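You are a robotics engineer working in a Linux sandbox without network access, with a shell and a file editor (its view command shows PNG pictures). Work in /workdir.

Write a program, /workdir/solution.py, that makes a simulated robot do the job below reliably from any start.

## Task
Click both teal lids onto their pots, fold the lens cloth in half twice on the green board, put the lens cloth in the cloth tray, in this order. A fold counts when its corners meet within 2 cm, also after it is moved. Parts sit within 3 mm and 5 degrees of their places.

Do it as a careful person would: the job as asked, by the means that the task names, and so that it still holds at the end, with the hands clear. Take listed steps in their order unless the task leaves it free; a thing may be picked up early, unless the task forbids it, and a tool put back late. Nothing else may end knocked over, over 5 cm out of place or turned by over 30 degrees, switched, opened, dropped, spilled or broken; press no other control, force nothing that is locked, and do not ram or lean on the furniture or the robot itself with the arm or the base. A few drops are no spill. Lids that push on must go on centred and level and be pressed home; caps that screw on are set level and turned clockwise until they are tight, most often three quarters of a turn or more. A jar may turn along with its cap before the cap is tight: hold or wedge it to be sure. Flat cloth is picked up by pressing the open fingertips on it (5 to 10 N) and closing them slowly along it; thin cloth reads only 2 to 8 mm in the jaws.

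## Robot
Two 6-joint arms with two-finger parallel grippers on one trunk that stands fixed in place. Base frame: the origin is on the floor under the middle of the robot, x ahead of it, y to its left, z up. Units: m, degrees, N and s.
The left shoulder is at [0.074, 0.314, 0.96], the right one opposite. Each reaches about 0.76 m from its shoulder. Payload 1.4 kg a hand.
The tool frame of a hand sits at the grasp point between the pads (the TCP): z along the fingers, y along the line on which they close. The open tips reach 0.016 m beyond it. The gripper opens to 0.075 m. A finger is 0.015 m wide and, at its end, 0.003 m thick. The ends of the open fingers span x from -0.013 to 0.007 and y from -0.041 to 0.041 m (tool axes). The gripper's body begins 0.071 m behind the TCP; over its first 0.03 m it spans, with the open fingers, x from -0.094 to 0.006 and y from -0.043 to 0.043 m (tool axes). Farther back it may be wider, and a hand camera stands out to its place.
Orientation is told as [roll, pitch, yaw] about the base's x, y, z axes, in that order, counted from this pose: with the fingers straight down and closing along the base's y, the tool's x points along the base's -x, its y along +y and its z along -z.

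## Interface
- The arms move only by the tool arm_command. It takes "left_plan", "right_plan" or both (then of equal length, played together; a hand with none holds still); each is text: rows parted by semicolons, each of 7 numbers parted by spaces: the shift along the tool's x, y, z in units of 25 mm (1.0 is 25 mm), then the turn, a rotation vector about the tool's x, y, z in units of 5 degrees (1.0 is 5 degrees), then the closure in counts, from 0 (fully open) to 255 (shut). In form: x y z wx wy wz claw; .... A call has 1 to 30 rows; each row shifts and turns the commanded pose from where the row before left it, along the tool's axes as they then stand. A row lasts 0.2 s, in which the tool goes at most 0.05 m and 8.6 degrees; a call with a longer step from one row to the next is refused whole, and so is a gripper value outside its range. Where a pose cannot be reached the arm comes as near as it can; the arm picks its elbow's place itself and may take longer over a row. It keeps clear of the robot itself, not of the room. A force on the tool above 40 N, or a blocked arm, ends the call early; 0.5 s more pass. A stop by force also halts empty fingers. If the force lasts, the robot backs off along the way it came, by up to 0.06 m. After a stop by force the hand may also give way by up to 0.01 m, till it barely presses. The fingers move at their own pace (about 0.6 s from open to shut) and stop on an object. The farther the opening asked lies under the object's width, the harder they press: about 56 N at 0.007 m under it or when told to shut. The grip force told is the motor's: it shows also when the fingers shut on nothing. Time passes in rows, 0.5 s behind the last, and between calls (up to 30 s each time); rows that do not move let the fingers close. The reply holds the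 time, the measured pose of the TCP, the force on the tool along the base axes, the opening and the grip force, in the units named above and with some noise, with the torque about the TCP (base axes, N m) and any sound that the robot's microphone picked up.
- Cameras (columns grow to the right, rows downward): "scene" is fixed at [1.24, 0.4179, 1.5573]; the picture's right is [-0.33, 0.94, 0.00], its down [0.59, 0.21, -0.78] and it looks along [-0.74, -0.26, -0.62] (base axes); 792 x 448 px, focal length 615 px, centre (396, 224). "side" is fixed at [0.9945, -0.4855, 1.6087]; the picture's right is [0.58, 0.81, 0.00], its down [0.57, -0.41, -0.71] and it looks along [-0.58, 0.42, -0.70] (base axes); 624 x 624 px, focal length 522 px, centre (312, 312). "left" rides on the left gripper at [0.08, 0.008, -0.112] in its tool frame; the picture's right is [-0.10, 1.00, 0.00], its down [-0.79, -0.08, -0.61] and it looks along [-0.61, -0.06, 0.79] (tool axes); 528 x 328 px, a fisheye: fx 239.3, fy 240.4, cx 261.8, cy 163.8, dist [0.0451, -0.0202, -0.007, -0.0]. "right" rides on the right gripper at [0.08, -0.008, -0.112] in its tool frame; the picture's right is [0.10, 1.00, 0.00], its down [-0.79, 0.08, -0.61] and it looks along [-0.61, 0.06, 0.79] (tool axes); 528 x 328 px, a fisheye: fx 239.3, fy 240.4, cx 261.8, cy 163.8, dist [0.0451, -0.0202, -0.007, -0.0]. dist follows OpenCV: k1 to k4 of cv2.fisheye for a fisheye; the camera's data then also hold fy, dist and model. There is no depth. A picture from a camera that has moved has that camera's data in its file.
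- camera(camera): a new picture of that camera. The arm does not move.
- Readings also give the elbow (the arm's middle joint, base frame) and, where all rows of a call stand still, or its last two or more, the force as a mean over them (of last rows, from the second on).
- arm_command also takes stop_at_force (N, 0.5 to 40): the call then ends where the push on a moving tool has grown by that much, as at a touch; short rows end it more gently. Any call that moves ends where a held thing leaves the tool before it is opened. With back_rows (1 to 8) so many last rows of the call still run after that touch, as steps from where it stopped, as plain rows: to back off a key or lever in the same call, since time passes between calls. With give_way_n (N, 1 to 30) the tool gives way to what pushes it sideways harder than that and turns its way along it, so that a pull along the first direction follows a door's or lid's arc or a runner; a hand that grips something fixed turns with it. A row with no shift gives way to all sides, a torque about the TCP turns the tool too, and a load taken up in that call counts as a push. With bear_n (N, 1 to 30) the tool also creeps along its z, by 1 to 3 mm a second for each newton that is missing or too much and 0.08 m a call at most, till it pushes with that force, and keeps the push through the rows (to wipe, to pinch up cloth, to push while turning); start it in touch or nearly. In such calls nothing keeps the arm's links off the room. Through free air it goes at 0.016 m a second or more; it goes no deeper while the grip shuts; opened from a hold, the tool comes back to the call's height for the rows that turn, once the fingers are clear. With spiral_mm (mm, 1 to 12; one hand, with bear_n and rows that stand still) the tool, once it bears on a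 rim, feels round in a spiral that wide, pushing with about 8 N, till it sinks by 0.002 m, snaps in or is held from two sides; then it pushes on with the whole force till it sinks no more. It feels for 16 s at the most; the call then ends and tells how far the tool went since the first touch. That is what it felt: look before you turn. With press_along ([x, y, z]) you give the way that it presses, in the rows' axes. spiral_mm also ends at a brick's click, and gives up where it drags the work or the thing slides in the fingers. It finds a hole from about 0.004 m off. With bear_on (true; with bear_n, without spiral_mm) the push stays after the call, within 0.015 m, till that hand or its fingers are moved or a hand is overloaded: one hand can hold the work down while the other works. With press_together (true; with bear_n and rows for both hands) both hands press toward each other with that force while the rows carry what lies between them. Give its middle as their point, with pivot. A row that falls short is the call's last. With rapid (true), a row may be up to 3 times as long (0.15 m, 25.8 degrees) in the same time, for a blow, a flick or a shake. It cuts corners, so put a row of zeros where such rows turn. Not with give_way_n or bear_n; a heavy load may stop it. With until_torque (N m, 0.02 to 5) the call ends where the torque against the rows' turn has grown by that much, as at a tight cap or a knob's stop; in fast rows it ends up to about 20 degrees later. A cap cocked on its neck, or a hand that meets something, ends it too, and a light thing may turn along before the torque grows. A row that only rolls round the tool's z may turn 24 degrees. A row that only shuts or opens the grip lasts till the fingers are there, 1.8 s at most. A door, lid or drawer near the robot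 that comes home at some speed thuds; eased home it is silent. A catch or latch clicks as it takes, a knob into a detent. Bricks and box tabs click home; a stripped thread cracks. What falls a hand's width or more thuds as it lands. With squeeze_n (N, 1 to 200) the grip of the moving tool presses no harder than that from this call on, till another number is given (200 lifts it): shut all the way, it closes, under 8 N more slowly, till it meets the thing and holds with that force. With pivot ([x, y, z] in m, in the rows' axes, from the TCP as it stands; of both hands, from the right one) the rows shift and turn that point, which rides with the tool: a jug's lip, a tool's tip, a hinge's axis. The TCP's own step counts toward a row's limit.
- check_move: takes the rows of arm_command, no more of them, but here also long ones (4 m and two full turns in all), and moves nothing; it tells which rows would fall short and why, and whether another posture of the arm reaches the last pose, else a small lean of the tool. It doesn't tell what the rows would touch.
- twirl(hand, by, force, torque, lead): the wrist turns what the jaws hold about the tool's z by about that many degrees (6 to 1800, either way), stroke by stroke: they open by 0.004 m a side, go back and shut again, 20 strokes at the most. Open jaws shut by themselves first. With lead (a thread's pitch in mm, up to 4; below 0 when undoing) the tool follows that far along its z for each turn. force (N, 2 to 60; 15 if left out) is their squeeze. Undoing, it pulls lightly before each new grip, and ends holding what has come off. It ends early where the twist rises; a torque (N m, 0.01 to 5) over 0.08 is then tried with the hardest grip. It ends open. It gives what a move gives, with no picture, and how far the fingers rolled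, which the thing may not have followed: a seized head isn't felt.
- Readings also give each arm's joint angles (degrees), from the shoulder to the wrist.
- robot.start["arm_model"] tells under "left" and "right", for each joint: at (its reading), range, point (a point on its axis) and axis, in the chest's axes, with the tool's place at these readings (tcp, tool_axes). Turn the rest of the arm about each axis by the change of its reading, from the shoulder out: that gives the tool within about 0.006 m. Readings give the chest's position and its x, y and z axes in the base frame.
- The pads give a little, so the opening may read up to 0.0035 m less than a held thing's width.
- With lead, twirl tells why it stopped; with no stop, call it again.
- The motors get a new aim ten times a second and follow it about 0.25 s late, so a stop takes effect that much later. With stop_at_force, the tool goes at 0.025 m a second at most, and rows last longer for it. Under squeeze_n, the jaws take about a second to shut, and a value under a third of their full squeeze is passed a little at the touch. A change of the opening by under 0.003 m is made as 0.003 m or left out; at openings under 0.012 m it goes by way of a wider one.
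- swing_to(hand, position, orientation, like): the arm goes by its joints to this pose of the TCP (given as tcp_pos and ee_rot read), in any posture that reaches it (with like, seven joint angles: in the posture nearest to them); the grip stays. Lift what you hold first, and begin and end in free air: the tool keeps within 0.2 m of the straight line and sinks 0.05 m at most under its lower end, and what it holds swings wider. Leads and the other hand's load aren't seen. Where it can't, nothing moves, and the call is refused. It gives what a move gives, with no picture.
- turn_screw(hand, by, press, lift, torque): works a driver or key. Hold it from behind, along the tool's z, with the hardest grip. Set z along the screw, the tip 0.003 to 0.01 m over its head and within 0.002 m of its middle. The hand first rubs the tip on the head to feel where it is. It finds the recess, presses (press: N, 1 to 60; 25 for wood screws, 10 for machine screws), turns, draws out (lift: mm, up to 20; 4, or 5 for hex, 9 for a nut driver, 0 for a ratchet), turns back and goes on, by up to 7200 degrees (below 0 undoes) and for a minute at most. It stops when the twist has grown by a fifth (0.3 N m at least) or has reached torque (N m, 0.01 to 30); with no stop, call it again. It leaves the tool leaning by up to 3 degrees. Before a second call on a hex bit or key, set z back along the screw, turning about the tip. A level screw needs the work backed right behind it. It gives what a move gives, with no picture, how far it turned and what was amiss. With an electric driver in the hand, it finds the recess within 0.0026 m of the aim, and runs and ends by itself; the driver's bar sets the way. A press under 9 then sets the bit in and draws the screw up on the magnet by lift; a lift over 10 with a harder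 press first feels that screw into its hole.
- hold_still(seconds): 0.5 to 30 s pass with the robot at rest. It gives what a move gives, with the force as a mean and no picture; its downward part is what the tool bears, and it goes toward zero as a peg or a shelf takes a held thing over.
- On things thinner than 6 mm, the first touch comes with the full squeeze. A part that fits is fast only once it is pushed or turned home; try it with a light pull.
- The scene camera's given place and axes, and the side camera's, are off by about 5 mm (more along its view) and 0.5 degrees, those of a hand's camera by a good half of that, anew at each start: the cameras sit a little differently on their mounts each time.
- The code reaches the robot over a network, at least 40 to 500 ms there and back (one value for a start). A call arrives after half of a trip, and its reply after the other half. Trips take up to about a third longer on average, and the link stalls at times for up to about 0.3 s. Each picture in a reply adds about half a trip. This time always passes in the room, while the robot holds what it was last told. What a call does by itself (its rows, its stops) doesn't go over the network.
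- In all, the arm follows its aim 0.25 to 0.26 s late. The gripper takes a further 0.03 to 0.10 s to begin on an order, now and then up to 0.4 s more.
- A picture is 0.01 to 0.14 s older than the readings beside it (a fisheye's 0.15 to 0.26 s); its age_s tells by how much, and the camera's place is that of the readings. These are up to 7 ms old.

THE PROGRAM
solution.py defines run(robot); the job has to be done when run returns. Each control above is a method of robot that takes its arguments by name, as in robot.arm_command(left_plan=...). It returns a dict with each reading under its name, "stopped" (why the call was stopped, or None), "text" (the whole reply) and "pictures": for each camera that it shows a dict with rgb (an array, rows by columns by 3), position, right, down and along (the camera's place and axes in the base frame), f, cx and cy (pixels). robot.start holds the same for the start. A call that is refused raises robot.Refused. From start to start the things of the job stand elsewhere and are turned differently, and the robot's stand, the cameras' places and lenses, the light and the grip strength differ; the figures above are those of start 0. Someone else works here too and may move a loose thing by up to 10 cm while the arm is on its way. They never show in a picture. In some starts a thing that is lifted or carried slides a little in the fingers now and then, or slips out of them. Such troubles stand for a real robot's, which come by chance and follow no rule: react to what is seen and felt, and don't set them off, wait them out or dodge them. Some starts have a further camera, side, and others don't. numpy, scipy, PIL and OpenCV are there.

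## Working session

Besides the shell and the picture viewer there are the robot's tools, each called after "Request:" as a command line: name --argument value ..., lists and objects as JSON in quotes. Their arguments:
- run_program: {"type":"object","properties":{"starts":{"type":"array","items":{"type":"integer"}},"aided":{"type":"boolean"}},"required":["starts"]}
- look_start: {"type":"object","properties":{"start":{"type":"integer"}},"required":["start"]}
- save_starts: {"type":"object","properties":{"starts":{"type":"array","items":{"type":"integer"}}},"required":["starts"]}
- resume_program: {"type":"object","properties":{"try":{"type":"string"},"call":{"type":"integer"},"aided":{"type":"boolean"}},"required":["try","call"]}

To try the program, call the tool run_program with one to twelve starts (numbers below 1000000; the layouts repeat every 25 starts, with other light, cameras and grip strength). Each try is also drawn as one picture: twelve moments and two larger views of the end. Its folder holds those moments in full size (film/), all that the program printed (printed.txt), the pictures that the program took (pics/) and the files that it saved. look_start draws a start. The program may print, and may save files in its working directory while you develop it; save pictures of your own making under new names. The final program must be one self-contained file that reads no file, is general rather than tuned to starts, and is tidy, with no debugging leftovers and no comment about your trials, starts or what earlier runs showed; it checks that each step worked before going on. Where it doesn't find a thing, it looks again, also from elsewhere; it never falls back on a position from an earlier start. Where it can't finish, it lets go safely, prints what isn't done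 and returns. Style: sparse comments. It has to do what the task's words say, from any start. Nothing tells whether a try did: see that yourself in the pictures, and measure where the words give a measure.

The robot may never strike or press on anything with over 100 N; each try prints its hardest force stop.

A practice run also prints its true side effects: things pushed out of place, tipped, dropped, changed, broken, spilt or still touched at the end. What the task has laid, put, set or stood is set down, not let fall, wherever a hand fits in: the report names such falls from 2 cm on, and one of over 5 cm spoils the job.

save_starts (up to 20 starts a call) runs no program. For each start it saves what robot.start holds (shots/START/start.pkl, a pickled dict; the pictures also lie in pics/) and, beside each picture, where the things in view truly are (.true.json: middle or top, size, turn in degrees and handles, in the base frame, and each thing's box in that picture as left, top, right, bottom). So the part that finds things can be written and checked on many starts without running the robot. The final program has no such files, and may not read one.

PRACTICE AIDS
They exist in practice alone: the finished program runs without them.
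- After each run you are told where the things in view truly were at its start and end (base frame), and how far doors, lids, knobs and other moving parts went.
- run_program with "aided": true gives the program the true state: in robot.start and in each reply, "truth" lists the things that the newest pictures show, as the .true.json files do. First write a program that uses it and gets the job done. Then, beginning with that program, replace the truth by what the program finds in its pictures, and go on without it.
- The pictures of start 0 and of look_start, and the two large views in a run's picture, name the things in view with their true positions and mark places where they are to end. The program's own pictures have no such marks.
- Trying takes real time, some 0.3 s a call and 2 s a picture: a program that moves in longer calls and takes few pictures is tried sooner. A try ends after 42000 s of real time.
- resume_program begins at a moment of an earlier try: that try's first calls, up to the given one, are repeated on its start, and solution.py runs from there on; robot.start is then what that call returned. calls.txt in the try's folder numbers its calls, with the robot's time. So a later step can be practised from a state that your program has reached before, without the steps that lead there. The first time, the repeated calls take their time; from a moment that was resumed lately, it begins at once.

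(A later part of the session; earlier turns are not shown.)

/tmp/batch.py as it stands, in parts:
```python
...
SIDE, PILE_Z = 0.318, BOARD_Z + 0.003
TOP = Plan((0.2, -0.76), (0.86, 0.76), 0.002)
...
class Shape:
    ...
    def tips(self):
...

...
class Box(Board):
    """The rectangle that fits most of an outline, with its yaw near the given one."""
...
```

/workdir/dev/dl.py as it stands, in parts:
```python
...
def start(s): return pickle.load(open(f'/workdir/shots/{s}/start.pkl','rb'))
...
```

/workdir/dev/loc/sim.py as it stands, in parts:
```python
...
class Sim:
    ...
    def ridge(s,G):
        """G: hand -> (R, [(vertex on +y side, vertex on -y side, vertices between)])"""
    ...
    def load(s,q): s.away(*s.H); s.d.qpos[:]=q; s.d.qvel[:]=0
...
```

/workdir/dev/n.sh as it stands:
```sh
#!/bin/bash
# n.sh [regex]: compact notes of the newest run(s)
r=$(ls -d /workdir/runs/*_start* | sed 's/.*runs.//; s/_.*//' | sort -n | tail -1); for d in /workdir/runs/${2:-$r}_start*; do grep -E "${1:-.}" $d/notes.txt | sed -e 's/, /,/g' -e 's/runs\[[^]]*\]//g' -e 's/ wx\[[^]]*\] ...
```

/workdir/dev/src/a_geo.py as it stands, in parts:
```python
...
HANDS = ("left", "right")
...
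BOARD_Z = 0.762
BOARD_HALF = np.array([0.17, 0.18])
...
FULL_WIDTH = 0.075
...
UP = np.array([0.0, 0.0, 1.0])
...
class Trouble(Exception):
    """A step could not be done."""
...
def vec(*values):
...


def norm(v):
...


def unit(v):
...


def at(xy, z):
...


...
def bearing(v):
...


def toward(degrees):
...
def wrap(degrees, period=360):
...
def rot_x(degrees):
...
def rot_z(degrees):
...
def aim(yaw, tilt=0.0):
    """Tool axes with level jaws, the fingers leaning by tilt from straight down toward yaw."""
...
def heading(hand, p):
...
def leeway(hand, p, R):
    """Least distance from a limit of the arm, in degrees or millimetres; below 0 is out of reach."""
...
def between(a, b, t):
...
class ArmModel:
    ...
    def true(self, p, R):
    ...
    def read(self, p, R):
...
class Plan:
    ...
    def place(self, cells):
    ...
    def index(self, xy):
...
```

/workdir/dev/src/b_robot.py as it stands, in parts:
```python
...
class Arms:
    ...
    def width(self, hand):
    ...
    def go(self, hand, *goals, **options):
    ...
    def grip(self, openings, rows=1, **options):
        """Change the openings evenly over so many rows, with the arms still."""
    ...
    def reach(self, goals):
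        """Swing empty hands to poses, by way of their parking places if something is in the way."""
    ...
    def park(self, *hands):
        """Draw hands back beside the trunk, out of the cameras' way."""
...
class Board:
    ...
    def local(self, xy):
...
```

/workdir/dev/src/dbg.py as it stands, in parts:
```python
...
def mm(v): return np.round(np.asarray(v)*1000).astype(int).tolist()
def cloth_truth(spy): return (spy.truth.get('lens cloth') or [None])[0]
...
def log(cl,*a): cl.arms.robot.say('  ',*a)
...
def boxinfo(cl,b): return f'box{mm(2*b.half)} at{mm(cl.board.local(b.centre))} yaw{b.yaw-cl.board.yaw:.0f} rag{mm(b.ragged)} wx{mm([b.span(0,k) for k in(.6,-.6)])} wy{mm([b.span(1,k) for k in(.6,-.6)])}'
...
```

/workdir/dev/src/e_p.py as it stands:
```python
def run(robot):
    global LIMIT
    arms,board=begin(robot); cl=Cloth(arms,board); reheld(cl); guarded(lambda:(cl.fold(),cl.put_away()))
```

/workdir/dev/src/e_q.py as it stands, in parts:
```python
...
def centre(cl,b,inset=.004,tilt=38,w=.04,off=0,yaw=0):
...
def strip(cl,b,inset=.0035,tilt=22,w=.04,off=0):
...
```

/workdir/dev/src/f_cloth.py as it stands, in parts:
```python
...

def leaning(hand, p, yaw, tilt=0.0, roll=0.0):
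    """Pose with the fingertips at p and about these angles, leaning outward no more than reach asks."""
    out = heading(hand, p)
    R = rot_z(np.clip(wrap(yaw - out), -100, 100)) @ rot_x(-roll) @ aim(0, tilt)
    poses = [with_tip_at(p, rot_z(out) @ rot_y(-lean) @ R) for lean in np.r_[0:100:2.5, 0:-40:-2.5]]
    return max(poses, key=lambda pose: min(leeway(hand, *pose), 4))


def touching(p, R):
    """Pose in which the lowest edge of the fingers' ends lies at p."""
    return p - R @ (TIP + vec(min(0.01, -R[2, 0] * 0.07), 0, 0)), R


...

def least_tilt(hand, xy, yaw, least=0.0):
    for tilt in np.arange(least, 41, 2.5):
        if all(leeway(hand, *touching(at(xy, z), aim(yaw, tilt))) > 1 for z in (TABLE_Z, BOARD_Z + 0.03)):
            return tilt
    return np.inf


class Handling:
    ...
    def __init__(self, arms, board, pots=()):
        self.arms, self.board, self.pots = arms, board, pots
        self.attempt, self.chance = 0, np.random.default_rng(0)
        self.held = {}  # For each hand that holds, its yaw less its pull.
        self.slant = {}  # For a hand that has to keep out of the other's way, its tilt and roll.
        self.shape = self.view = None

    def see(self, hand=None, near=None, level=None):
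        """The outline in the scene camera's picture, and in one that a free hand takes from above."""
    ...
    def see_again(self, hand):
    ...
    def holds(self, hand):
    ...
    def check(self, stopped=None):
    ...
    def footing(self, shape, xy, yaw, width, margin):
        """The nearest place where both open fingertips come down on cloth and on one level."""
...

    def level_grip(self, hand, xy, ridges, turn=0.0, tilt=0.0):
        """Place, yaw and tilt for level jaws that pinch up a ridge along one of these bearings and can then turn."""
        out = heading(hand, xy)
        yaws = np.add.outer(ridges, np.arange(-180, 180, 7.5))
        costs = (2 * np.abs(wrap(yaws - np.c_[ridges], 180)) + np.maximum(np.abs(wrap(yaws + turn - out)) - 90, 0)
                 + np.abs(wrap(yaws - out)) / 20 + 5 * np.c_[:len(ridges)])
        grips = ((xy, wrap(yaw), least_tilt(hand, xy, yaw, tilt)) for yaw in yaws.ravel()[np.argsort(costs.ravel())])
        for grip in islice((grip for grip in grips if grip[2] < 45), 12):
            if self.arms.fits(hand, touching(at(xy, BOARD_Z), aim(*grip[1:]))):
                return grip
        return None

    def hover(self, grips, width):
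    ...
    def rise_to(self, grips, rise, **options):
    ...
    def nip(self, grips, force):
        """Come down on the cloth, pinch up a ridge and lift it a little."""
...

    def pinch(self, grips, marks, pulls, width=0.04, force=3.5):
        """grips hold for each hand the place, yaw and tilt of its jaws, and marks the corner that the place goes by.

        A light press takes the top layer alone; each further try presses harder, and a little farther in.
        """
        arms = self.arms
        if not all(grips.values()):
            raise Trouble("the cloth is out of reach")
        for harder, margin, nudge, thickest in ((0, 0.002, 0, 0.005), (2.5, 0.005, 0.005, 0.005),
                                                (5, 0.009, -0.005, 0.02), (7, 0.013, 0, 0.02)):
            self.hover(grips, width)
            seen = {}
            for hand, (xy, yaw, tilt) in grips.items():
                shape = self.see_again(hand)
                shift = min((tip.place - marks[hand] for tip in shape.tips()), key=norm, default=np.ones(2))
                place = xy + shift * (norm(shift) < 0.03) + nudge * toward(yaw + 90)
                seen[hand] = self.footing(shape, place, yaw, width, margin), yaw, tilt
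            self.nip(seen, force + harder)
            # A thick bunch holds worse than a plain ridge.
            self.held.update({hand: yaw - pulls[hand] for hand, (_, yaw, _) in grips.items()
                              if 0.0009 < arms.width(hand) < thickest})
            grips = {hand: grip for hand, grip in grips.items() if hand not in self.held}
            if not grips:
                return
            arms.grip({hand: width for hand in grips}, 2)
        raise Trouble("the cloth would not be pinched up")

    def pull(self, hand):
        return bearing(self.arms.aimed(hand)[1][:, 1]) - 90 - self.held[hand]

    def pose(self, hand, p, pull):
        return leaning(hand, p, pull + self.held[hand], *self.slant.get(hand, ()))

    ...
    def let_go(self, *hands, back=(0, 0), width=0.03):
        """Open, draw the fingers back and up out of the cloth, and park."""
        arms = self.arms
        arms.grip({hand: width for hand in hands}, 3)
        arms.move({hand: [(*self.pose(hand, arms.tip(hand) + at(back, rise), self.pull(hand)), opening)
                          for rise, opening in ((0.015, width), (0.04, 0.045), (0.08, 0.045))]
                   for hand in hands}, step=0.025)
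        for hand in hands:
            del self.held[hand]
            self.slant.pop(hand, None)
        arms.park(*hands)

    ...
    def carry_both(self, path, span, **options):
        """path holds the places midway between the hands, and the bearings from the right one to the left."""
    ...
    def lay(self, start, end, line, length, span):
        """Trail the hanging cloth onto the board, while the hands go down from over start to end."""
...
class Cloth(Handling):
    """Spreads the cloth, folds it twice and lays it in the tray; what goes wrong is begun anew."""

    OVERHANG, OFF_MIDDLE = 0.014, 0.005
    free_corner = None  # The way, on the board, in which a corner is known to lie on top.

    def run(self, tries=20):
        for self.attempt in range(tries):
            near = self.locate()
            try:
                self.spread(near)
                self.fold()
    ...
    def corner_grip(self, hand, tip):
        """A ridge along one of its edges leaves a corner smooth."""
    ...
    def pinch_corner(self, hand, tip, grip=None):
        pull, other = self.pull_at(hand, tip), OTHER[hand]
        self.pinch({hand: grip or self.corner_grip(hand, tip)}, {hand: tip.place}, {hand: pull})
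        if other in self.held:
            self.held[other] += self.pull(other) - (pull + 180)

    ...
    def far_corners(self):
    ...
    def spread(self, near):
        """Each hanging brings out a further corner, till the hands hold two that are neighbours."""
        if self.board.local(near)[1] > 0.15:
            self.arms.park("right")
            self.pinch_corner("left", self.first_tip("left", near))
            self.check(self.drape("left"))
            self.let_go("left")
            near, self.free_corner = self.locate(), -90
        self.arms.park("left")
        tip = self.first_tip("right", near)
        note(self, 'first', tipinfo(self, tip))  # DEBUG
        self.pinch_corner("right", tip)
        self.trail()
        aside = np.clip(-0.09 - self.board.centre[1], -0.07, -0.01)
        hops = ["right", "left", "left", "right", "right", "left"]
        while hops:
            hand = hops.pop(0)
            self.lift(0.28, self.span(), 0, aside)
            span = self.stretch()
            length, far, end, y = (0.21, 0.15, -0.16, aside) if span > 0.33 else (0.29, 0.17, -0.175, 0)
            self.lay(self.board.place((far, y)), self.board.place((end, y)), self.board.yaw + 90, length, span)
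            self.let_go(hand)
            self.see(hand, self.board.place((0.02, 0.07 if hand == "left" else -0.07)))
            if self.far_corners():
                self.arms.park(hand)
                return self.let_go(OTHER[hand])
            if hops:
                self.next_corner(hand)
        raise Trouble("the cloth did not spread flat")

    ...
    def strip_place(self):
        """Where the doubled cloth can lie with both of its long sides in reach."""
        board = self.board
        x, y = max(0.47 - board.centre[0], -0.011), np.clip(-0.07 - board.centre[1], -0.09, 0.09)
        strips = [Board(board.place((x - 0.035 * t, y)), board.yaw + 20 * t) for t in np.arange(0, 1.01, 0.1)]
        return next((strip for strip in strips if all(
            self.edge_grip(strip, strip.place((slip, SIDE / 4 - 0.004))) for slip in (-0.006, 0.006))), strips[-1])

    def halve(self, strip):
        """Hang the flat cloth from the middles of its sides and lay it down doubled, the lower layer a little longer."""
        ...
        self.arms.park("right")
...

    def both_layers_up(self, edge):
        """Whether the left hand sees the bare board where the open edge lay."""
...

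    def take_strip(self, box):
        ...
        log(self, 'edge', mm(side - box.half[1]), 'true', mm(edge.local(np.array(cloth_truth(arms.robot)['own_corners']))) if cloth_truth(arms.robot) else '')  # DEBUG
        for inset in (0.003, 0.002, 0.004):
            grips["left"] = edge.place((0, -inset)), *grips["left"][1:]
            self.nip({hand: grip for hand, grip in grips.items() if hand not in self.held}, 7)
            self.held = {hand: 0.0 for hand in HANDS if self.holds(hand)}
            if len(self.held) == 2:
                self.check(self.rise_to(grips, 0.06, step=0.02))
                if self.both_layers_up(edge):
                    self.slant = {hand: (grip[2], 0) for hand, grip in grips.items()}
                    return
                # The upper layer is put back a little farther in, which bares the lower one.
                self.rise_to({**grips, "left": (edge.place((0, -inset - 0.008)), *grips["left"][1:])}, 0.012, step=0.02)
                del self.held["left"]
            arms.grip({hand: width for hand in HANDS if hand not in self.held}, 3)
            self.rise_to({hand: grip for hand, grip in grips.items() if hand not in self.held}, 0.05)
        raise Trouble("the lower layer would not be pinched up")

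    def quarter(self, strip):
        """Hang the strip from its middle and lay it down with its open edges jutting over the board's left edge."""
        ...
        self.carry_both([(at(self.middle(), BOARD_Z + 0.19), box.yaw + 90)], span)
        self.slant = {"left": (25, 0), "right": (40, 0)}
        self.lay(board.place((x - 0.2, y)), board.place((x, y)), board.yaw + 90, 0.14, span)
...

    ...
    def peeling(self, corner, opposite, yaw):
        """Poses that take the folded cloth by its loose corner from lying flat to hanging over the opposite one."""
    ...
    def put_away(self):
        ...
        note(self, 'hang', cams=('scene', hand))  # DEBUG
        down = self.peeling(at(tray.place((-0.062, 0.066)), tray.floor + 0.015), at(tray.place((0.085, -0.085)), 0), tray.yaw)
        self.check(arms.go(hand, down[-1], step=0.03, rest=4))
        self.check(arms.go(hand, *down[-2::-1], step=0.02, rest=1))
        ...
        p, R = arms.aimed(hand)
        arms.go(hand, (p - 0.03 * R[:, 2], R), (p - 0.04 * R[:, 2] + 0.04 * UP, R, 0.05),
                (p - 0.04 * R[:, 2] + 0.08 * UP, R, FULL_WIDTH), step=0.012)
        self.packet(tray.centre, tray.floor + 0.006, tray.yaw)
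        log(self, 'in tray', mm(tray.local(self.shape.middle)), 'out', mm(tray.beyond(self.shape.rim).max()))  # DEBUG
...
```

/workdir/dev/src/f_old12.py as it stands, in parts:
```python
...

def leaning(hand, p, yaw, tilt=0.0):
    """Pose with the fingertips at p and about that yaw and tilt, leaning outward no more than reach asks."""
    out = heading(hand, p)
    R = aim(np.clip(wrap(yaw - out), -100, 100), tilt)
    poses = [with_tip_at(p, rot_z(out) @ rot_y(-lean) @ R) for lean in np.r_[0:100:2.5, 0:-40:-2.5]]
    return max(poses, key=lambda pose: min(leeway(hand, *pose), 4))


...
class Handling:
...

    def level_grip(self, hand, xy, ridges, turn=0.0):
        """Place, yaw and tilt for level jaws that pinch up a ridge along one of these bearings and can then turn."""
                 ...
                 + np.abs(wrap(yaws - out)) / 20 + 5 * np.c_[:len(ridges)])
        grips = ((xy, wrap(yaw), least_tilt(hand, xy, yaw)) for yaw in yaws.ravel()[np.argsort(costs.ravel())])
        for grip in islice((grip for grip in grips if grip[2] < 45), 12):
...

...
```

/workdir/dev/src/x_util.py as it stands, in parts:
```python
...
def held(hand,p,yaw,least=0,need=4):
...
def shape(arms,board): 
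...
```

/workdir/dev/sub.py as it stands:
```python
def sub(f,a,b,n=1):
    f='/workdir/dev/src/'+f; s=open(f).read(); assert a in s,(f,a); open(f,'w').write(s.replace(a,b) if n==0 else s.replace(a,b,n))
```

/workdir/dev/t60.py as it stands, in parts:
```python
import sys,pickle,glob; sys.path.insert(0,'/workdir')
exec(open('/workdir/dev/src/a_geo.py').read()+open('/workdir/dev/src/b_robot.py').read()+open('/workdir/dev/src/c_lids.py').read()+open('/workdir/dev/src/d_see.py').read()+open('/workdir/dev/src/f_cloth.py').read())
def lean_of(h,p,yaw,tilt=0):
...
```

```bash
cd /workdir/runs; for f in 1[2-5]*_start*/notes.txt; do grep -E " half box" $f | sed -E "s#.*box\[([0-9, ]*)\].*pairs (\[[^]]*\]) (\[[^]]*\]).*#${f%%/*} \2 \3#" ; done | tr -d ' ' | awk -F'[][]' '{print $1,$2,$4}' | sort -u -k2 | sed 's/_start/_/' | paste -sd' ' | fold -w 4000
```

```text
149_9 -1,-1,2 -1,-3,1 126_24 -1,-4,-2 -1,-8,0 130_12 -1,-4,1 -1,-4,0 145_23 -12,-3,2 -11,-5,0 130_0 -15,-17,-6 -1,-3,1 136_24 -15,-4,10 3,-5,-10 131_21 -2,-1,1 -1,-2,0 149_7 -2,-1,1 1,-1,-2 131_4 -2,-2,-1 -5,-7,0 143_19 -2,-5,0 0,-1,-1 145_20 -2,0,1 -1,-1,-1 149_10 -3,-1,0 0,-2,10 149_9 -3,-3,-1 -1,-2,0 145_16 -3,-3,1 3,-1,8 149_8 -6,-9,1 0,-4,1 149_22 -8,-2,10 1,0,3 149_6 -8,-49,-11 -2,-1,-6 145_2 -8,-5,-6 2,-5,9 130_15 0,-2,0 1,-3,-8 137_24 0,-2,17 3,-9,-10 149_5 0,-3,1 0,-5,1 131_3 0,-8,9 -1,-9,0 130_21 1,-2,0 1,-6,7 130_3 1,-3,1 -5,-4,1 149_22 1,-5,1 3,-6,3 149_6 11,-9,3 -4,-9,-1 130_20 2,-1,0 2,-3,4 131_1 2,-7,0 -18,-4,8 130_4 3,-2,-6 -1,-1,10 145_0 3,-2,0 2,-2,2 149_6 3,-2,1 2,-11,0 149_7 3,-7,-7 -14,-12,-12 145_15 30,-11,20 -4,-15,-3 149_10 33,-3,2 0,-8,9 145_17 4,-3,0 2,-19,15 138_24 5,-2,-1 -2,-1,0 131_24 5,-4,0 -1,-1,-1 131_13 5,-4,1 1,-5,-1
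```

```bash
cd /workdir/dev; python3 - <<'EOF'
import pickle
s=pickle.load(open('/workdir/shots/0/start.pkl','rb'))
m=s['arm_model']['right']
print({k:(v if k!='joints' else [(j['range']) for j in v]) for k,v in m.items() if k not in('tcp','tool_axes')})
EOF
./x 'reheld(cl); cl.OFF_MIDDLE=0; guarded(lambda:(cl.fold(),cl.put_away()))'; sed -i "s/traceback.format_exc()\[-600:\].replace('\\\\n',' | ')/' | '.join(l.strip() for l in traceback.format_exc().splitlines()[::-1] if '^' not in l and '~' not in l)[:400]/" src/dbg.py; grep -n format_exc src/dbg.py; ./b e_p.py
```

```text
{'at': [42.85, 14.17, 0.0, 88.17, 77.29, 90.2, 42.7], 'range': [[-148.0, 173.0], [-88.0, 118.0], [0.0, 0.0], [2.0, 175.0], [-88.0, 88.0], [2.0, 178.0], [-118.0, 118.0]], 'point': [[0.06, -0.3, -0.0409], [0.0746, -0.2864, 0.0], [0.0746, -0.2864, 0.0], [0.122, -0.2424, 0.256], [0.3069, -0.0709, 0.2622], [0.3363, -0.0438, 0.1885], [0.3075, -0.0706, 0.1529]], 'axis': [[0.0, 0.0, 1.0], [-0.68, 0.7332, 0.0], [0.0, 0.0, 0.0], [-0.68, 0.7332, 0.0], [-0.68, 0.7332, 0.0], [-0.7332, -0.68, -0.0064], [0.007, 0.0018, -1.0]], 'slides': [False, False, False, False, False, False, False]}
built
85:    except Exception: open('notes.txt','a').write('[0] t0 CRASH '+' | '.join(l.strip() for l in traceback.format_exc().splitlines()[::-1] if '^' not in l and '~' not in l)[:400]+'\n')
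built
```

Request:
resume_program --try "149_start10" --call 173 --aided true

```text
start 10: the program ran to its end; ended at 417 s after 103 calls; force stops 0; side effects: none; picture: runs/166_start10/film.png
truly, at the start (base frame, m): lens pad holder middle [0.533, 0.321, 0.774], turned -93.0 degrees; teal lid middle [0.433, 0.363, 0.756], turned -96.0 degrees; teal lid middle [0.431, 0.28, 0.756], turned -88.0 degrees; lens cloth middle [0.483, -0.276, 0.771], its own corners [[0.595, -0.248, 0.755], [0.543, -0.323, 0.751], [0.503, -0.309, 0.784], [0.399, -0.207, 0.751]], 24% lying open; green board top [0.5, 0.039, 0.762], turned -93.0 degrees; cloth tray top [0.473, 0.544, 0.754], turned -93.0 degrees; green board middle [0.5, 0.039, 0.756], turned -93.0 degrees; cloth tray middle [0.473, 0.544, 0.76], turned -93.0 degrees
truly, at the end (base frame, m): lens pad holder middle [0.531, 0.321, 0.774], turned -92.0 degrees; teal lid middle [0.53, 0.281, 0.797], turned -108.0 degrees; teal lid middle [0.533, 0.361, 0.797], turned -63.0 degrees; lens cloth middle [0.532, 0.506, 0.768], its own corners [[0.418, 0.613, 0.766], [0.409, 0.621, 0.759], [0.559, 0.536, 0.755], [0.585, 0.477, 0.751]], 33% lying open; green board top [0.499, 0.038, 0.762], turned -93.0 degrees; cloth tray top [0.473, 0.544, 0.754], turned -93.0 degrees; cloth tray middle [0.473, 0.544, 0.76], turned -93.0 degrees; antistatic bag middle [0.38, -0.56, 0.761], turned -100.0 degrees; memory chip middle [0.654, 0.694, 0.757], turned -90.0 degrees; chip tray middle [0.67, 0.72, 0.753], turned -90.0 degrees; grey instrument box middle [0.215, -0.725, 0.845], turned -86.0 degrees; microchip middle [0.654, 0.746, 0.757], turned -90.0 degrees; memory chip middle [0.686, 0.72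, 0.757], turned -90.0 degrees; antistatic bag middle [0.55, -0.535, 0.77], turned -78.0 degrees; stubby power driver middle [0.493, -0.675, 0.772], turned -28.0 degrees; power resistor middle [0.63, 0.855, 0.758], turned -84.0 degrees
```

```bash
cd /workdir/dev; C=200 ./n.sh . | tail -n +3
```

```text
[23] pinch l yaw -96 tilt 15.0 off [0,-1,4] [0,-1,5] w 0.0018
[23] pinch r yaw -74 tilt 15.0 off [0,-1,5] [-2,-1,5] w 0.0018
[27] hung span 275 265 [[-151,46],[-149,-11],[114,46],[139,60]] open 0.1 top 185 l:w0.0018 r:w0.0018
[37] half box[313,162] at[-25,-102] yaw4 rag12 STAG [[-8,27],[-11,33]] miss[-14,-12]  open 0.5 top 24
[40] edge -4 true [[-141,-8],[-133,-35],[145,6],[156,-27]]
[48] pinch l yaw -90 tilt 32.5 off [2,-1,6] [3,-1,6] w 0.0018
[48] pinch r yaw 90 tilt 35.0 off [0,3,7] [1,3,5] w 0.0018
[52] arch 59 77 [[-158,-41,1],[-158,-68,1],[79,-14,4],[81,-49,11]]
[55] hung span 133 131 [[-169,181],[-159,184],[-162,188],[-142,141]] open 0.11 top 179 l:w0.0018 r:w0.0018
[57] laid tip [32,185] GAP 51 rel[[-12,2],[-18,13],[18,12],[13,-28]] open 0.28 top 38 l:w0.0018 r:w0.0018
[67] quarter box[171,172] at[-31,109] yaw3 rag9 jut [11,19] GAP 44 rel[[-9,-3],[-17,11],[15,15],[11,-23]] open 0.29 top 28
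[81] faces z 4 [0,0,-1] w 0.0014
[87] hang GAP 307 rel[[18,-46,131],[9,-46,139],[-38,14,-127],[11,78,-142]] open 0.13 top 288 l:w0.0014
[92] laid GAP 228 rel[[-80,45],[-90,49],[70,-18],[100,-76]] open 0.33 top 32 l:w0.0014
[94] STOP out of reach in row 4 (row 4: joint 4 at its end (1 is at the shoulder); short by 0.012 m  [0.05]
[95] STOP out of reach in row 1 (row 1: joint 4 at its end (1 is at the shoulder); short by 0.034 m  [0.05]
[96] STOP out of reach in row 1 (row 1: joint 4 at its end (1 is at the shoulder); short by 0.011 m  [0.0749]
[97] STOP out of reach in row 1 (row 1: joint 4 at its end (1 is at the shoulder); short by 0.01 m a [0.0749]
[98] STOP out of reach in row 1 (row 1: joint 4 at its end (1 is at the shoulder); short by 0.029 m  [0.0749]
[103] tray box[311,113] at[-171,-662] yaw-48 rag31 jut [-689,-920] GAP 228 rel[[-78,46],[-87,54],[68,-21],[98,-79]] open 0.33 top 31
[0] CRASH <run_path>.Trouble: the folds are uneven | raise Trouble("the folds are uneven") | File "solution.py",line 1635,in packet | self.packet(tray.centre,tray.floor + 0.006,tray.yaw) | File "solut
```

```bash
cd /workdir/dev; python3 v.py raw 2 600 166_10:37,40 > /dev/null; cp s1.png s2.png; W=.42 python3 v.py crop 3 400 166_10:27,34,57; python3 - <<'EOF'
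import cv2,numpy as np
a=cv2.imread('/workdir/dev/s1.png');b=cv2.imread('/workdir/dev/s2.png')
w=max(a.shape[1],b.shape[1]);p=lambda x:np.pad(x,((0,0),(0,w-x.shape[1]),(0,0)))
cv2.imwrite('/workdir/dev/s1.png',np.vstack([p(a),p(b)]))
EOF
```

```text
(no output)
```

View /workdir/dev/s1.png

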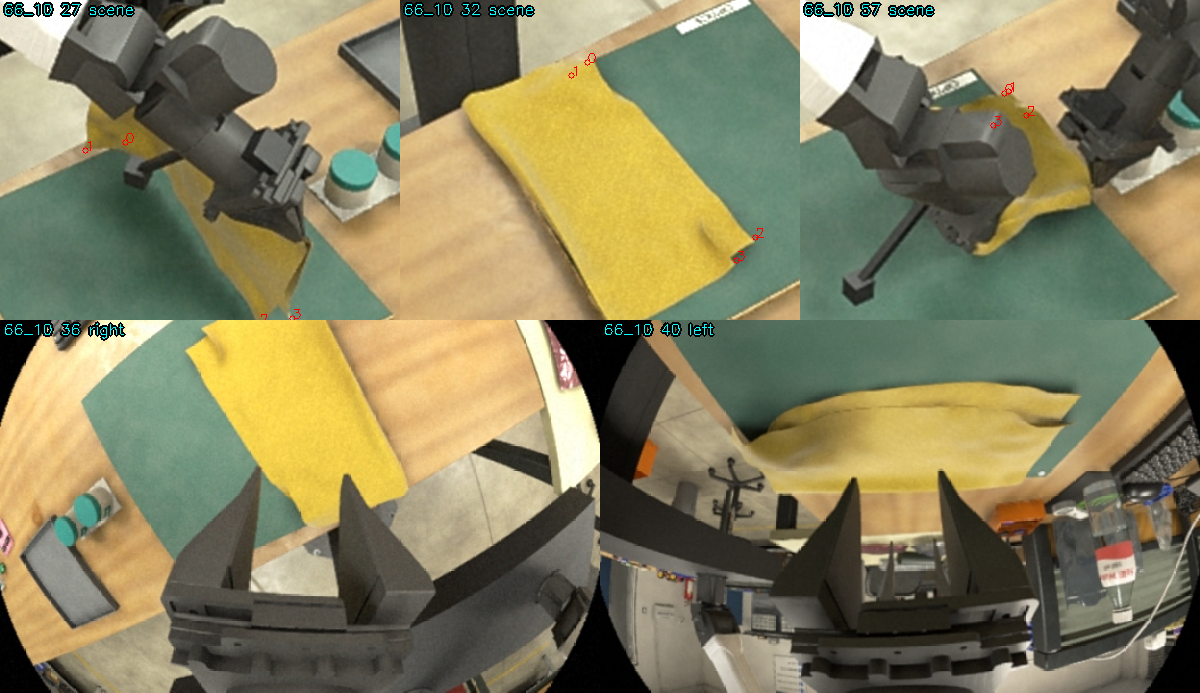

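```bash
cd /workdir/dev; python3 - <<'EOF'
from sub import sub
sub('f_cloth.py',"vec(min(0.01, -R[2, 0] * 0.07), 0, 0)","vec(np.clip(-R[2, 0] * 0.07, -0.01, 0.01), 0, 0)")
EOF
cat > /tmp/tab2.py <<'EOF'
import json,sys,numpy as np
src=''.join(open('/workdir/dev/src/'+f).read() for f in('a_geo.py','b_robot.py','c_lids.py','d_see.py','f_cloth.py'))
exec(src)
for s in range(25):
    T=json.load(open(f'/workdir/shots/{s}/pics/000_scene.true.json'))['things']
    g=lambda n:[t for t in T if t['name']==n and 'centre' in t][0]
    B=Board(g('green board')['centre'][:2],wrap(g('green board')['yaw'],90)); tr=g('cloth tray'); Y=Board(tr['centre'][:2],wrap(tr['yaw'],90))
    xy=B.place((-.06,-.145)); o=[]
    for e in(-6,0,6):
        o.append(next((t for t in (-10,-15,-20,-25,-30,-35,10,15,20,25,30) if all(leeway('right',*touching(at(xy,z),aim(B.yaw-90+e,t)))>1 for z in(.75,.79))),None))
    l=[least_tilt('left',B.place((-.06,.145)),B.yaw-90+e,10) for e in(-8,0)]
    w=[]
    for turn in(0,90):
        Z=Board(Y.centre,Y.yaw+turn); c=Cloth(None,B); P=c.peeling(at(Z.place((-.062,.066)),.77),at(Z.place((.085,-.085)),0),Z.yaw)
        p,R=P[0]; w.append((round(min(leeway('left',*q) for q in P)),round(leeway('left',p-.04*R[:,2]+.05*UP,R)),round(np.degrees(np.arccos(-P[-1][1][2,2])))))
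    print(s,o,[float(x) for x in l],w,end=' | ')
EOF
python3 /tmp/tab2.py | tr -d ' '
```

```text
0[-20,-10,-10][10.0,10.0][(-17,-36,35),(9,11,43)]|1[-10,-10,-10][10.0,10.0][(7,17,35),(10,12,35)]|2[-35,-10,-10][10.0,10.0][(12,30,43),(6,15,40)]|3[-10,-10,-10][10.0,10.0][(7,6,23),(-8,-7,23)]|4[-10,-10,-10][10.0,10.0][(4,14,20),(-10,-6,20)]|5[-10,-10,-10][10.0,10.0][(9,30,28),(-8,-27,23)]|6[-10,-10,-10][10.0,10.0][(4,30,28),(-1,-16,23)]|7[-10,-10,-10][32.5,27.5][(9,18,40),(5,20,40)]|8[-10,-10,-10][10.0,10.0][(8,30,35),(10,10,33)]|9[-10,-10,-10][10.0,10.0][(7,29,32),(11,13,32)]|10[None,-25,-10][10.0,10.0][(-10,-29,35),(5,11,40)]|11[-10,-10,-10][10.0,10.0][(5,30,30),(6,4,30)]|12[-10,-10,-10][10.0,10.0][(7,20,27),(5,6,28)]|13[-10,-10,-10][12.5,12.5][(6,31,35),(5,-3,33)]|14[-10,-10,-10][10.0,10.0][(5,12,28),(4,3,30)]|15[-10,-10,-10][17.5,17.5][(12,30,40),(7,13,38)]|16[-10,-10,-10][10.0,10.0][(5,30,23),(-10,-23,20)]|17[-10,-10,-10][inf,inf][(7,32,42),(1,-9,38)]|18[-20,-10,-10][10.0,10.0][(5,13,40),(8,17,40)]|19[-10,-10,-10][10.0,10.0][(6,30,23),(-13,-26,20)]|20[-10,-10,-10][10.0,10.0][(6,29,32),(11,12,33)]|21[-10,-10,-10][30.0,25.0][(5,32,43),(4,-3,40)]|22[-10,-10,-10][10.0,10.0][(9,30,33),(6,-3,28)]|23[-10,-10,-10][10.0,10.0][(8,31,23),(-2,-16,20)]|24[-10,-10,-10][20.0,17.5][(6,31,30),(-19,-29,23)]|
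```

```bash
cd /workdir/dev; cat > /tmp/e2.py <<'EOF'
from sub import sub
F='f_cloth.py'
sub(F,'''def leaning(hand, p, yaw, tilt=0.0, roll=0.0):
    """Pose with the fingertips at p and about these angles, leaning outward no more than reach asks."""
    out = heading(hand, p)
    R = rot_z(np.clip(wrap(yaw - out), -100, 100)) @ rot_x(-roll) @ aim(0, tilt)
''','''def leaning(hand, p, yaw, tilt=0.0):
    """Pose with the fingertips at p and about that yaw and tilt, leaning outward no more than reach asks."""
    out = heading(hand, p)
    # Far to the right, the left wrist is kept back from the other arm.
    roll = np.clip(-300 * (p[1] + 0.12), 0, 25) * (hand == "left")
    R = rot_z(-out) @ rot_x(-roll) @ aim(out + np.clip(wrap(yaw - out), -100, 100), tilt)
''')
sub(F,'''def least_tilt(hand, xy, yaw, least=0.0):
    for tilt in np.arange(least, 41, 2.5):
''','''def least_tilt(hand, xy, yaw, least=0.0):
    """The least tilt from that one on at which level jaws reach the cloth; a negative one is tried backward."""
    for tilt in np.arange(abs(least), 41, 2.5) * (-1 if least < 0 else 1):
''')
sub(F,'''        self.slant = {}  # For a hand that has to keep out of the other's way, its tilt and roll.
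''','''        self.tilts = {}  # For a hand that has to keep out of the other's way, its tilt.
''')
sub(F,'''*self.slant.get(hand, ()))''','''self.tilts.get(hand, 0))''')
s=open('src/'+F).read().replace('self.slant.pop','self.tilts.pop')
open('src/'+F,'w').write(s)
sub(F,'''self.slant = {hand: (grip[2], 0) for hand, grip in grips.items()}''','''self.tilts = {hand: grip[2] for hand, grip in grips.items()}''')
sub(F,'''self.slant = {"left": (25, 0), "right": (40, 0)}''','''self.tilts = {"left": 25, "right": 40}''')
sub(F,'''    def level_grip(self, hand, xy, ridges, turn=0.0, tilt=0.0):''','''    def level_grip(self, hand, xy, ridges, turn=0.0):''')
sub(F,'''least_tilt(hand, xy, yaw, tilt)) for yaw in''','''least_tilt(hand, xy, yaw)) for yaw in''')
s=open('src/'+F).read()
a=s.index('    def pinch(self, grips'); b=s.index('    def pull(self, hand)')
s=s[:a]+'''    def sighted(self, hand, grip, mark, width, margin=0.002):
        """The grip, put right by where the hovering hand sees the corner that it goes by."""
        shape, (xy, yaw, tilt) = self.see_again(hand), grip
        shift = min((tip.place - mark for tip in shape.tips()), key=norm, default=np.ones(2))
        return self.footing(shape, xy + shift * (norm(shift) < 0.03), yaw, width, margin), yaw, tilt

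    def pinch(self, hand, grip, mark, pull, width=0.04):
        """A light press takes the top layer alone; each further try presses harder, and a little farther in."""
        if not grip:
            raise Trouble("the cloth is out of reach")
        xy, yaw, tilt = grip
        for force, margin, nudge, thickest in ((3.5, 0.002, 0, 0.005), (6, 0.005, 0.005, 0.005),
                                               (8.5, 0.009, -0.005, 0.02), (10.5, 0.013, 0, 0.02)):
            self.hover({hand: grip}, width)
            self.nip({hand: self.sighted(hand, (xy + nudge * toward(yaw + 90), yaw, tilt), mark, width, margin)}, force)
            # A thick bunch holds worse than a plain ridge.
            if 0.0009 < self.arms.width(hand) < thickest:
                self.held[hand] = yaw - pull
                return
            self.arms.grip({hand: width}, 2)
        raise Trouble("the cloth would not be pinched up")

    def take_ridge(self, grips, line, width):
        """Pinch up one ridge, which runs from the right hand to the left along that bearing."""
        for force in (7, 9, 11):
            free = {hand: grip for hand, grip in grips.items() if hand not in self.held}
            self.nip(free, force)
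            self.held.update({hand: grips[hand][1] - line - 180 * (hand == "left") for hand in free if self.holds(hand)})
            if len(self.held) == 2:
                return
            self.arms.grip({hand: width for hand in free if hand not in self.held}, 2)
        raise Trouble("the cloth would not be pinched up")

'''+s[b:]
a=s.index('    def halve(self'); b=s.index('    def both_layers_up')
s=s[:a]+'''    def side_grips(self, left, right):
        """Grips just within these middles of the cloth's sides, from which both hands can turn a quarter turn left."""
        yaw, inward = bearing(right - left), 0.016 * unit(right - left)
        grips = {hand: (xy, yaw, least_tilt(hand, xy, yaw, tilt))
                 for hand, xy, tilt in (("left", left + inward, 10), ("right", right - inward, -10))}
        return grips if all(abs(grip[2]) < 45 for grip in grips.values()) else None

    def flat_yaw(self):
        """The yaw at which to lay the cloth out, so that the middles of its sides are in reach."""
        yaws = self.board.yaw + np.arange(0, 16, 2)
        return next((yaw for yaw in yaws if self.side_grips(*Board(self.board.place((-0.05, 0)), yaw - 7).place(
            [(0, SIDE / 2 - 0.01), (0, 0.01 - SIDE / 2)]))), yaws[-1])

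    def halve(self, strip):
        """Hang the flat cloth from the middles of its sides and lay it down doubled, the lower layer a little longer."""
        shape, corners, middles = self.see("right"), self.far_corners(), []
        self.arms.park("right")
        log(self, 'spreadbox', boxinfo(self, Box(shape.rim, self.board.yaw)))  # DEBUG
        if not corners:
            raise Trouble("the cloth did not spread flat")
        for tip, sense in zip(corners, (1, -1)):
            rim = [shape.along(tip.index, sense * length) for length in np.arange(0.1, 0.3, TOP.cell)]
            along = unit(min(rim, key=lambda p: abs(norm(p - tip.place) - SIDE / 2)) - tip.place)
            middles.append(tip.place + along * (SIDE / 2 - self.OFF_MIDDLE))
        grips, way = self.side_grips(*middles), bearing(middles[0] - middles[1])
        if not grips:
            raise Trouble("the cloth's sides are out of reach")
        self.hover(grips, 0.045)
        grips = {hand: self.sighted(hand, grips[hand], tip.place, 0.045) for hand, tip in zip(HANDS, corners)}
        log(self, 'sides', sideinfo(self, grips))  # DEBUG
        self.take_ridge(grips, way, 0.045)
        self.free_corner, self.tilts = None, {hand: grip[2] for hand, grip in grips.items()}
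        span, middle, turn = self.span() + 0.008, self.middle() + 0.18 * UP, wrap(strip.yaw + 180 - way)
        self.carry_both([(middle - 0.14 * UP, way), (middle, way + 0.1 * turn)], span)
        start = strip.place((0, min(0.15, BOARD_HALF[1] + 0.015 - self.board.local(strip.centre)[1])))
        self.tilts = {"left": 25}
        self.carry_both([(middle + (at(start, BOARD_Z + 0.19) - middle) * t, way + turn * t)
                         for t in (0.3, 0.55, 0.8, 1)], span)
        self.lay(start, strip.place((0, 0.01 - SIDE / 4)), way + turn, 0.14, span)
        self.let_go(*HANDS, back=0.04 * toward(strip.yaw - 90), width=0.018)

'''+s[b:]
a=s.index('        for inset in (0.003, 0.002'); b=s.index('    def quarter(self')
s=s[:a]+'''        for inset in (0.003, 0.002, 0.004):
            grips["left"] = edge.place((0, -inset)), *grips["left"][1:]
            self.take_ridge(grips, box.yaw + 90, width)
            self.check(self.rise_to(grips, 0.06, step=0.02))
            if self.both_layers_up(edge):
                self.tilts = {hand: grip[2] for hand, grip in grips.items()}
                return
            # The upper layer is put back a little farther in, which bares the lower one.
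            self.rise_to({**grips, "left": (edge.place((0, -inset - 0.008)), *grips["left"][1:])}, 0.012, step=0.02)
            arms.grip({"left": width}, 3)
            del self.held["left"]
            self.rise_to({"left": grips["left"]}, 0.05)
        raise Trouble("the lower layer would not be pinched up")

'''+s[b:]
open('src/'+F,'w').write(s)
sub(F,'''        self.pinch({hand: grip or self.corner_grip(hand, tip)}, {hand: tip.place}, {hand: pull})''','''        self.pinch(hand, grip or self.corner_grip(hand, tip), tip.place, pull)''')
sub(F,'''np.clip(-0.07 - board.centre[1], -0.09, 0.09)''','''np.clip(-0.05 - board.centre[1], -0.075, 0.09)''')
sub(F,'''            length, far, end, y = (0.21, 0.15, -0.16, aside) if span > 0.33 else (0.29, 0.17, -0.175, 0)
            self.lay(self.board.place((far, y)), self.board.place((end, y)), self.board.yaw + 90, length, span)
''','''            if span > 0.33:
                self.lay(*self.board.place([(0.15, aside), (-0.16, aside)]), self.board.yaw + 90, 0.21, span)
            else:
                flat = Board(self.board.place((-0.05, 0)), self.flat_yaw())
                self.lay(*flat.place([(0.22, 0), (-0.125, 0)]), flat.yaw + 90, 0.29, span)
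''')
sub(F,'''        down = self.peeling(at(tray.place((-0.062, 0.066)), tray.floor + 0.015), at(tray.place((0.085, -0.085)), 0), tray.yaw)
''','''        down = max((self.peeling(at(place.place((-0.062, 0.066)), tray.floor + 0.015), at(place.place((0.085, -0.085)), 0), place.yaw)
                    for place in (tray, Board(tray.centre, tray.yaw + 90))),
                   key=lambda poses: min(0, *(leeway(hand, *pose) for pose in poses)))
''')
sub(F,'''        arms.go(hand, (p - 0.03 * R[:, 2], R), (p - 0.04 * R[:, 2] + 0.04 * UP, R, 0.05),
                (p - 0.04 * R[:, 2] + 0.08 * UP, R, FULL_WIDTH), step=0.012)
''','''        clear = leaning(hand, p - 0.03 * R[:, 2] + 0.1 * UP, bearing(R[:, 1]) - 90)
        arms.go(hand, (p - 0.03 * R[:, 2], R), (*between((p - 0.03 * R[:, 2], R), clear, 0.4), 0.05), (*clear, FULL_WIDTH), step=0.012)
''')
sub(F,'OVERHANG, OFF_MIDDLE = 0.014, 0.005','OVERHANG, OFF_MIDDLE = 0.014, 0.003')
open('src/dbg.py','a').write('''def sideinfo(cl,grips):
    c=cloth_truth(cl.arms.robot)
    if not c: return ''
    P=np.array(c['own_corners'])[:,:2]; out=[]
    for h,(xy,yaw,tilt) in grips.items():
        L=Board(xy,yaw+90).local(P); L=L[L[:,0]>0]; out.append(mm(L[np.abs(L[:,1]).argmin()]))
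    return str(out).replace(' ','')
''')
EOF
PYTHONPATH=/workdir/dev python3 /tmp/e2.py; ./x 'reheld(cl); guarded(lambda:(cl.fold(),cl.put_away()))'; cat >> /tmp/tab2.py <<'EOF'
EOF
sed -i 's/^    print(s,o.*/    print(s,round(Cloth(None,B).flat_yaw()-B.yaw),end=" | ")/' /tmp/tab2.py; python3 /tmp/tab2.py
```

```text
built
0 0 | 1 0 | 2 2 | 3 0 | 4 0 | 5 0 | 6 0 | 7 4 | 8 0 | 9 0 | 10 6 | 11 0 | 12 0 | 13 0 | 14 0 | 15 0 | 16 0 | 17 12 | 18 0 | 19 0 | 20 0 | 21 4 | 22 0 | 23 0 | 24 0 | 
```

Request:
resume_program --try "149_start10" --call 173 --aided true

```text
start 10: the program ran to its end; ended at 362 s after 64 calls; force stops 0; side effects: none; picture: runs/167_start10/film.png
truly, at the start (base frame, m): lens pad holder middle [0.533, 0.321, 0.774], turned -93.0 degrees; teal lid middle [0.433, 0.363, 0.756], turned -96.0 degrees; teal lid middle [0.431, 0.28, 0.756], turned -88.0 degrees; lens cloth middle [0.483, -0.276, 0.771], its own corners [[0.595, -0.248, 0.755], [0.543, -0.323, 0.751], [0.503, -0.309, 0.784], [0.399, -0.207, 0.751]], 24% lying open; green board top [0.5, 0.039, 0.762], turned -93.0 degrees; cloth tray top [0.473, 0.544, 0.754], turned -93.0 degrees; green board middle [0.5, 0.039, 0.756], turned -93.0 degrees; cloth tray middle [0.473, 0.544, 0.76], turned -93.0 degrees
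truly, at the end (base frame, m): lens pad holder middle [0.531, 0.321, 0.774], turned -92.0 degrees; teal lid middle [0.53, 0.281, 0.797], turned -108.0 degrees; teal lid middle [0.533, 0.361, 0.797], turned -63.0 degrees; lens cloth middle [0.463, 0.121, 0.768], its own corners [[0.409, 0.239, 0.753], [0.398, 0.023, 0.762], [0.435, 0.045, 0.763], [0.411, 0.238, 0.752]], 33% lying open; green board top [0.5, 0.039, 0.762], turned -93.0 degrees; cloth tray top [0.473, 0.544, 0.754], turned -93.0 degrees; green board middle [0.5, 0.039, 0.756], turned -93.0 degrees; antistatic bag middle [0.38, -0.56, 0.761], turned -100.0 degrees; grey instrument box middle [0.215, -0.725, 0.845], turned -86.0 degrees; antistatic bag middle [0.55, -0.535, 0.77], turned -78.0 degrees; stubby power driver middle [0.493, -0.675, 0.772], turned -28.0 degrees; capacitor middle [0.664, -0.379, 0.77], turned -82.0 degrees; relay middle [0.649, -0.296, 0.765], turned -82.0 degrees; terminal block middle [0.657, -0.338, 0.76], turned -82.0 degrees
```

Request:
resume_program --try "149_start7" --call 161 --aided true

```text
start 7: the program ran to its end; ended at 314 s after 37 calls; force stops 0; side effects: none; picture: runs/168_start7/film.png
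truly, at the start (base frame, m): lens pad holder middle [0.591, 0.16, 0.774], turned -89.0 degrees; teal lid middle [0.484, 0.226, 0.756], turned -87.0 degrees; teal lid middle [0.505, 0.114, 0.756], turned -105.0 degrees; lens cloth middle [0.495, -0.408, 0.77], its own corners [[0.592, -0.36, 0.753], [0.571, -0.466, 0.751], [0.52, -0.526, 0.751], [0.403, -0.349, 0.751]], 31% lying open; green board top [0.566, -0.145, 0.762], turned -93.0 degrees; cloth tray top [0.532, 0.411, 0.754], turned -98.0 degrees; green board middle [0.566, -0.145, 0.756], turned -93.0 degrees; cloth tray middle [0.532, 0.411, 0.76], turned -98.0 degrees
truly, at the end (base frame, m): lens pad holder middle [0.588, 0.16, 0.774], turned -89.0 degrees; teal lid middle [0.589, 0.12, 0.797], turned -96.0 degrees; teal lid middle [0.587, 0.2, 0.797], turned -90.0 degrees; lens cloth middle [0.551, -0.068, 0.765], its own corners [[0.382, -0.024, 0.753], [0.402, 0.005, 0.77], [0.713, -0.004, 0.763], [0.694, 0.015, 0.764]], 51% lying open; green board top [0.566, -0.145, 0.762], turned -93.0 degrees; cloth tray top [0.532, 0.411, 0.754], turned -98.0 degrees; cloth tray middle [0.532, 0.411, 0.76], turned -98.0 degrees; antistatic bag middle [0.43, -0.71, 0.761], turned -100.0 degrees
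```

```bash
cd /workdir/dev; C=200 ./n.sh . 167 | tail -n +3; echo; C=200 ./n.sh . 168 | tail -n +3
```

```text
[12] sides [[156,29],[153,-13]]
[20] pinch l yaw -96 tilt 10.0 off [-1,0,5] [-1,0,5] w 0.0018
[20] pinch r yaw -96 tilt -40.0 off [0,0,5] [-1,-1,1] w 0.0018
[24] hung span 264 257 [[-150,82],[-145,69],[152,47],[151,79]] open 0.14 top 186 l:w0.0018 r:w0.0018
[34] half box[317,155] at[-11,-75] yaw-1 rag4 STAG [[-7,-1],[6,-14]] miss[0,0]  open 0.5 top 16
[37] edge -4 true [[-153,4],[-146,4],[165,-12],[159,3]]
[45] pinch l yaw -95 tilt 32.5 off [2,0,7] [2,0,6] w 0.0021
[45] pinch r yaw 85 tilt 35.0 off [1,1,6] [1,3,5] w 0.0018
[49] arch 51 66 [[-132,7,1],[-149,-5,2],[147,-31,2],[115,0,7]]
[52] hung span 127 124 [[-160,198],[-101,-24],[-65,1],[-144,196]] open 0.17 top 181 l:w0.0021 r:w0.0018
[54] laid tip [33,185] GAP 221 rel[[-13,106],[-7,-115],[28,-91],[-8,100]] open 0.31 top 40 l:w0.0021 r:w0.0018
[64] quarter box[161,207] at[-30,89] yaw-4 rag19 jut [18,8] GAP 216 rel[[-11,102],[-8,-114],[28,-90],[-9,101]] open 0.33 top 40
[0] CRASH <run_path>.Trouble: the folds are uneven | raise Trouble("the folds are uneven") | File "solution.py",line 1658,in packet | box = self.packet(None,PILE_Z,board.yaw) | File "solution.py",line

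[12] sides [[150,15],[139,-23]]
[19] pinch l yaw -96 tilt 35.0 off [1,0,4] [3,-2,3] w 0.002
[19] pinch r yaw -96 tilt -10.0 off [0,0,3] [1,1,2] w 0.0017
[23] hung span 263 258 [[-190,168],[-167,170],[131,167],[119,203]] open 0.17 top 194 l:w0.002 r:w0.0017
[24] STOP out of reach in row 3 (row 3: the arm would meet the other arm; short by 0.02 m and 0.0 de [0.002,0.0017]
[25] STOP out of reach in row 1 (row 1: the arm would meet the other arm; short by 0.013 m and 0.0 d [0.002,0.0017]
[26] STOP out of reach in row 1 (row 1: the arm would meet the other arm; short by 0.02 m and 1.0 de [0.002,0.0017]
[27] STOP out of reach in row 1 (row 1: the arm would meet the other arm; short by 0.017 m and 1.0 d [0.002,0.0017]
[37] half box[319,159] at[-18,77] yaw7 rag8 STAG [[-22,-27],[18,-20]] miss[5,-14]  open 0.51 top 18
[0] CRASH <run_path>.Trouble: the doubled cloth is out of reach | raise Trouble("the doubled cloth is out of reach") | File "solution.py",line 1616,in take_strip | self.take_strip(box) | File "solutio
```

```bash
cd /workdir/dev; W=.5 python3 v.py top 4 300 168_7:10,12 167_10:10,12; cp s1.png s2.png; python3 v.py raw 3 400 167_10:37,48 168_7:36; python3 - <<'EOF'
import cv2,numpy as np
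a=cv2.imread('/workdir/dev/s2.png');b=cv2.imread('/workdir/dev/s1.png')
w=max(a.shape[1],b.shape[1]);p=lambda x:np.pad(x,((0,0),(0,w-x.shape[1]),(0,0)))
cv2.imwrite('/workdir/dev/s1.png',np.vstack([p(a),p(b)]))
EOF
```

```text
(no output)
```

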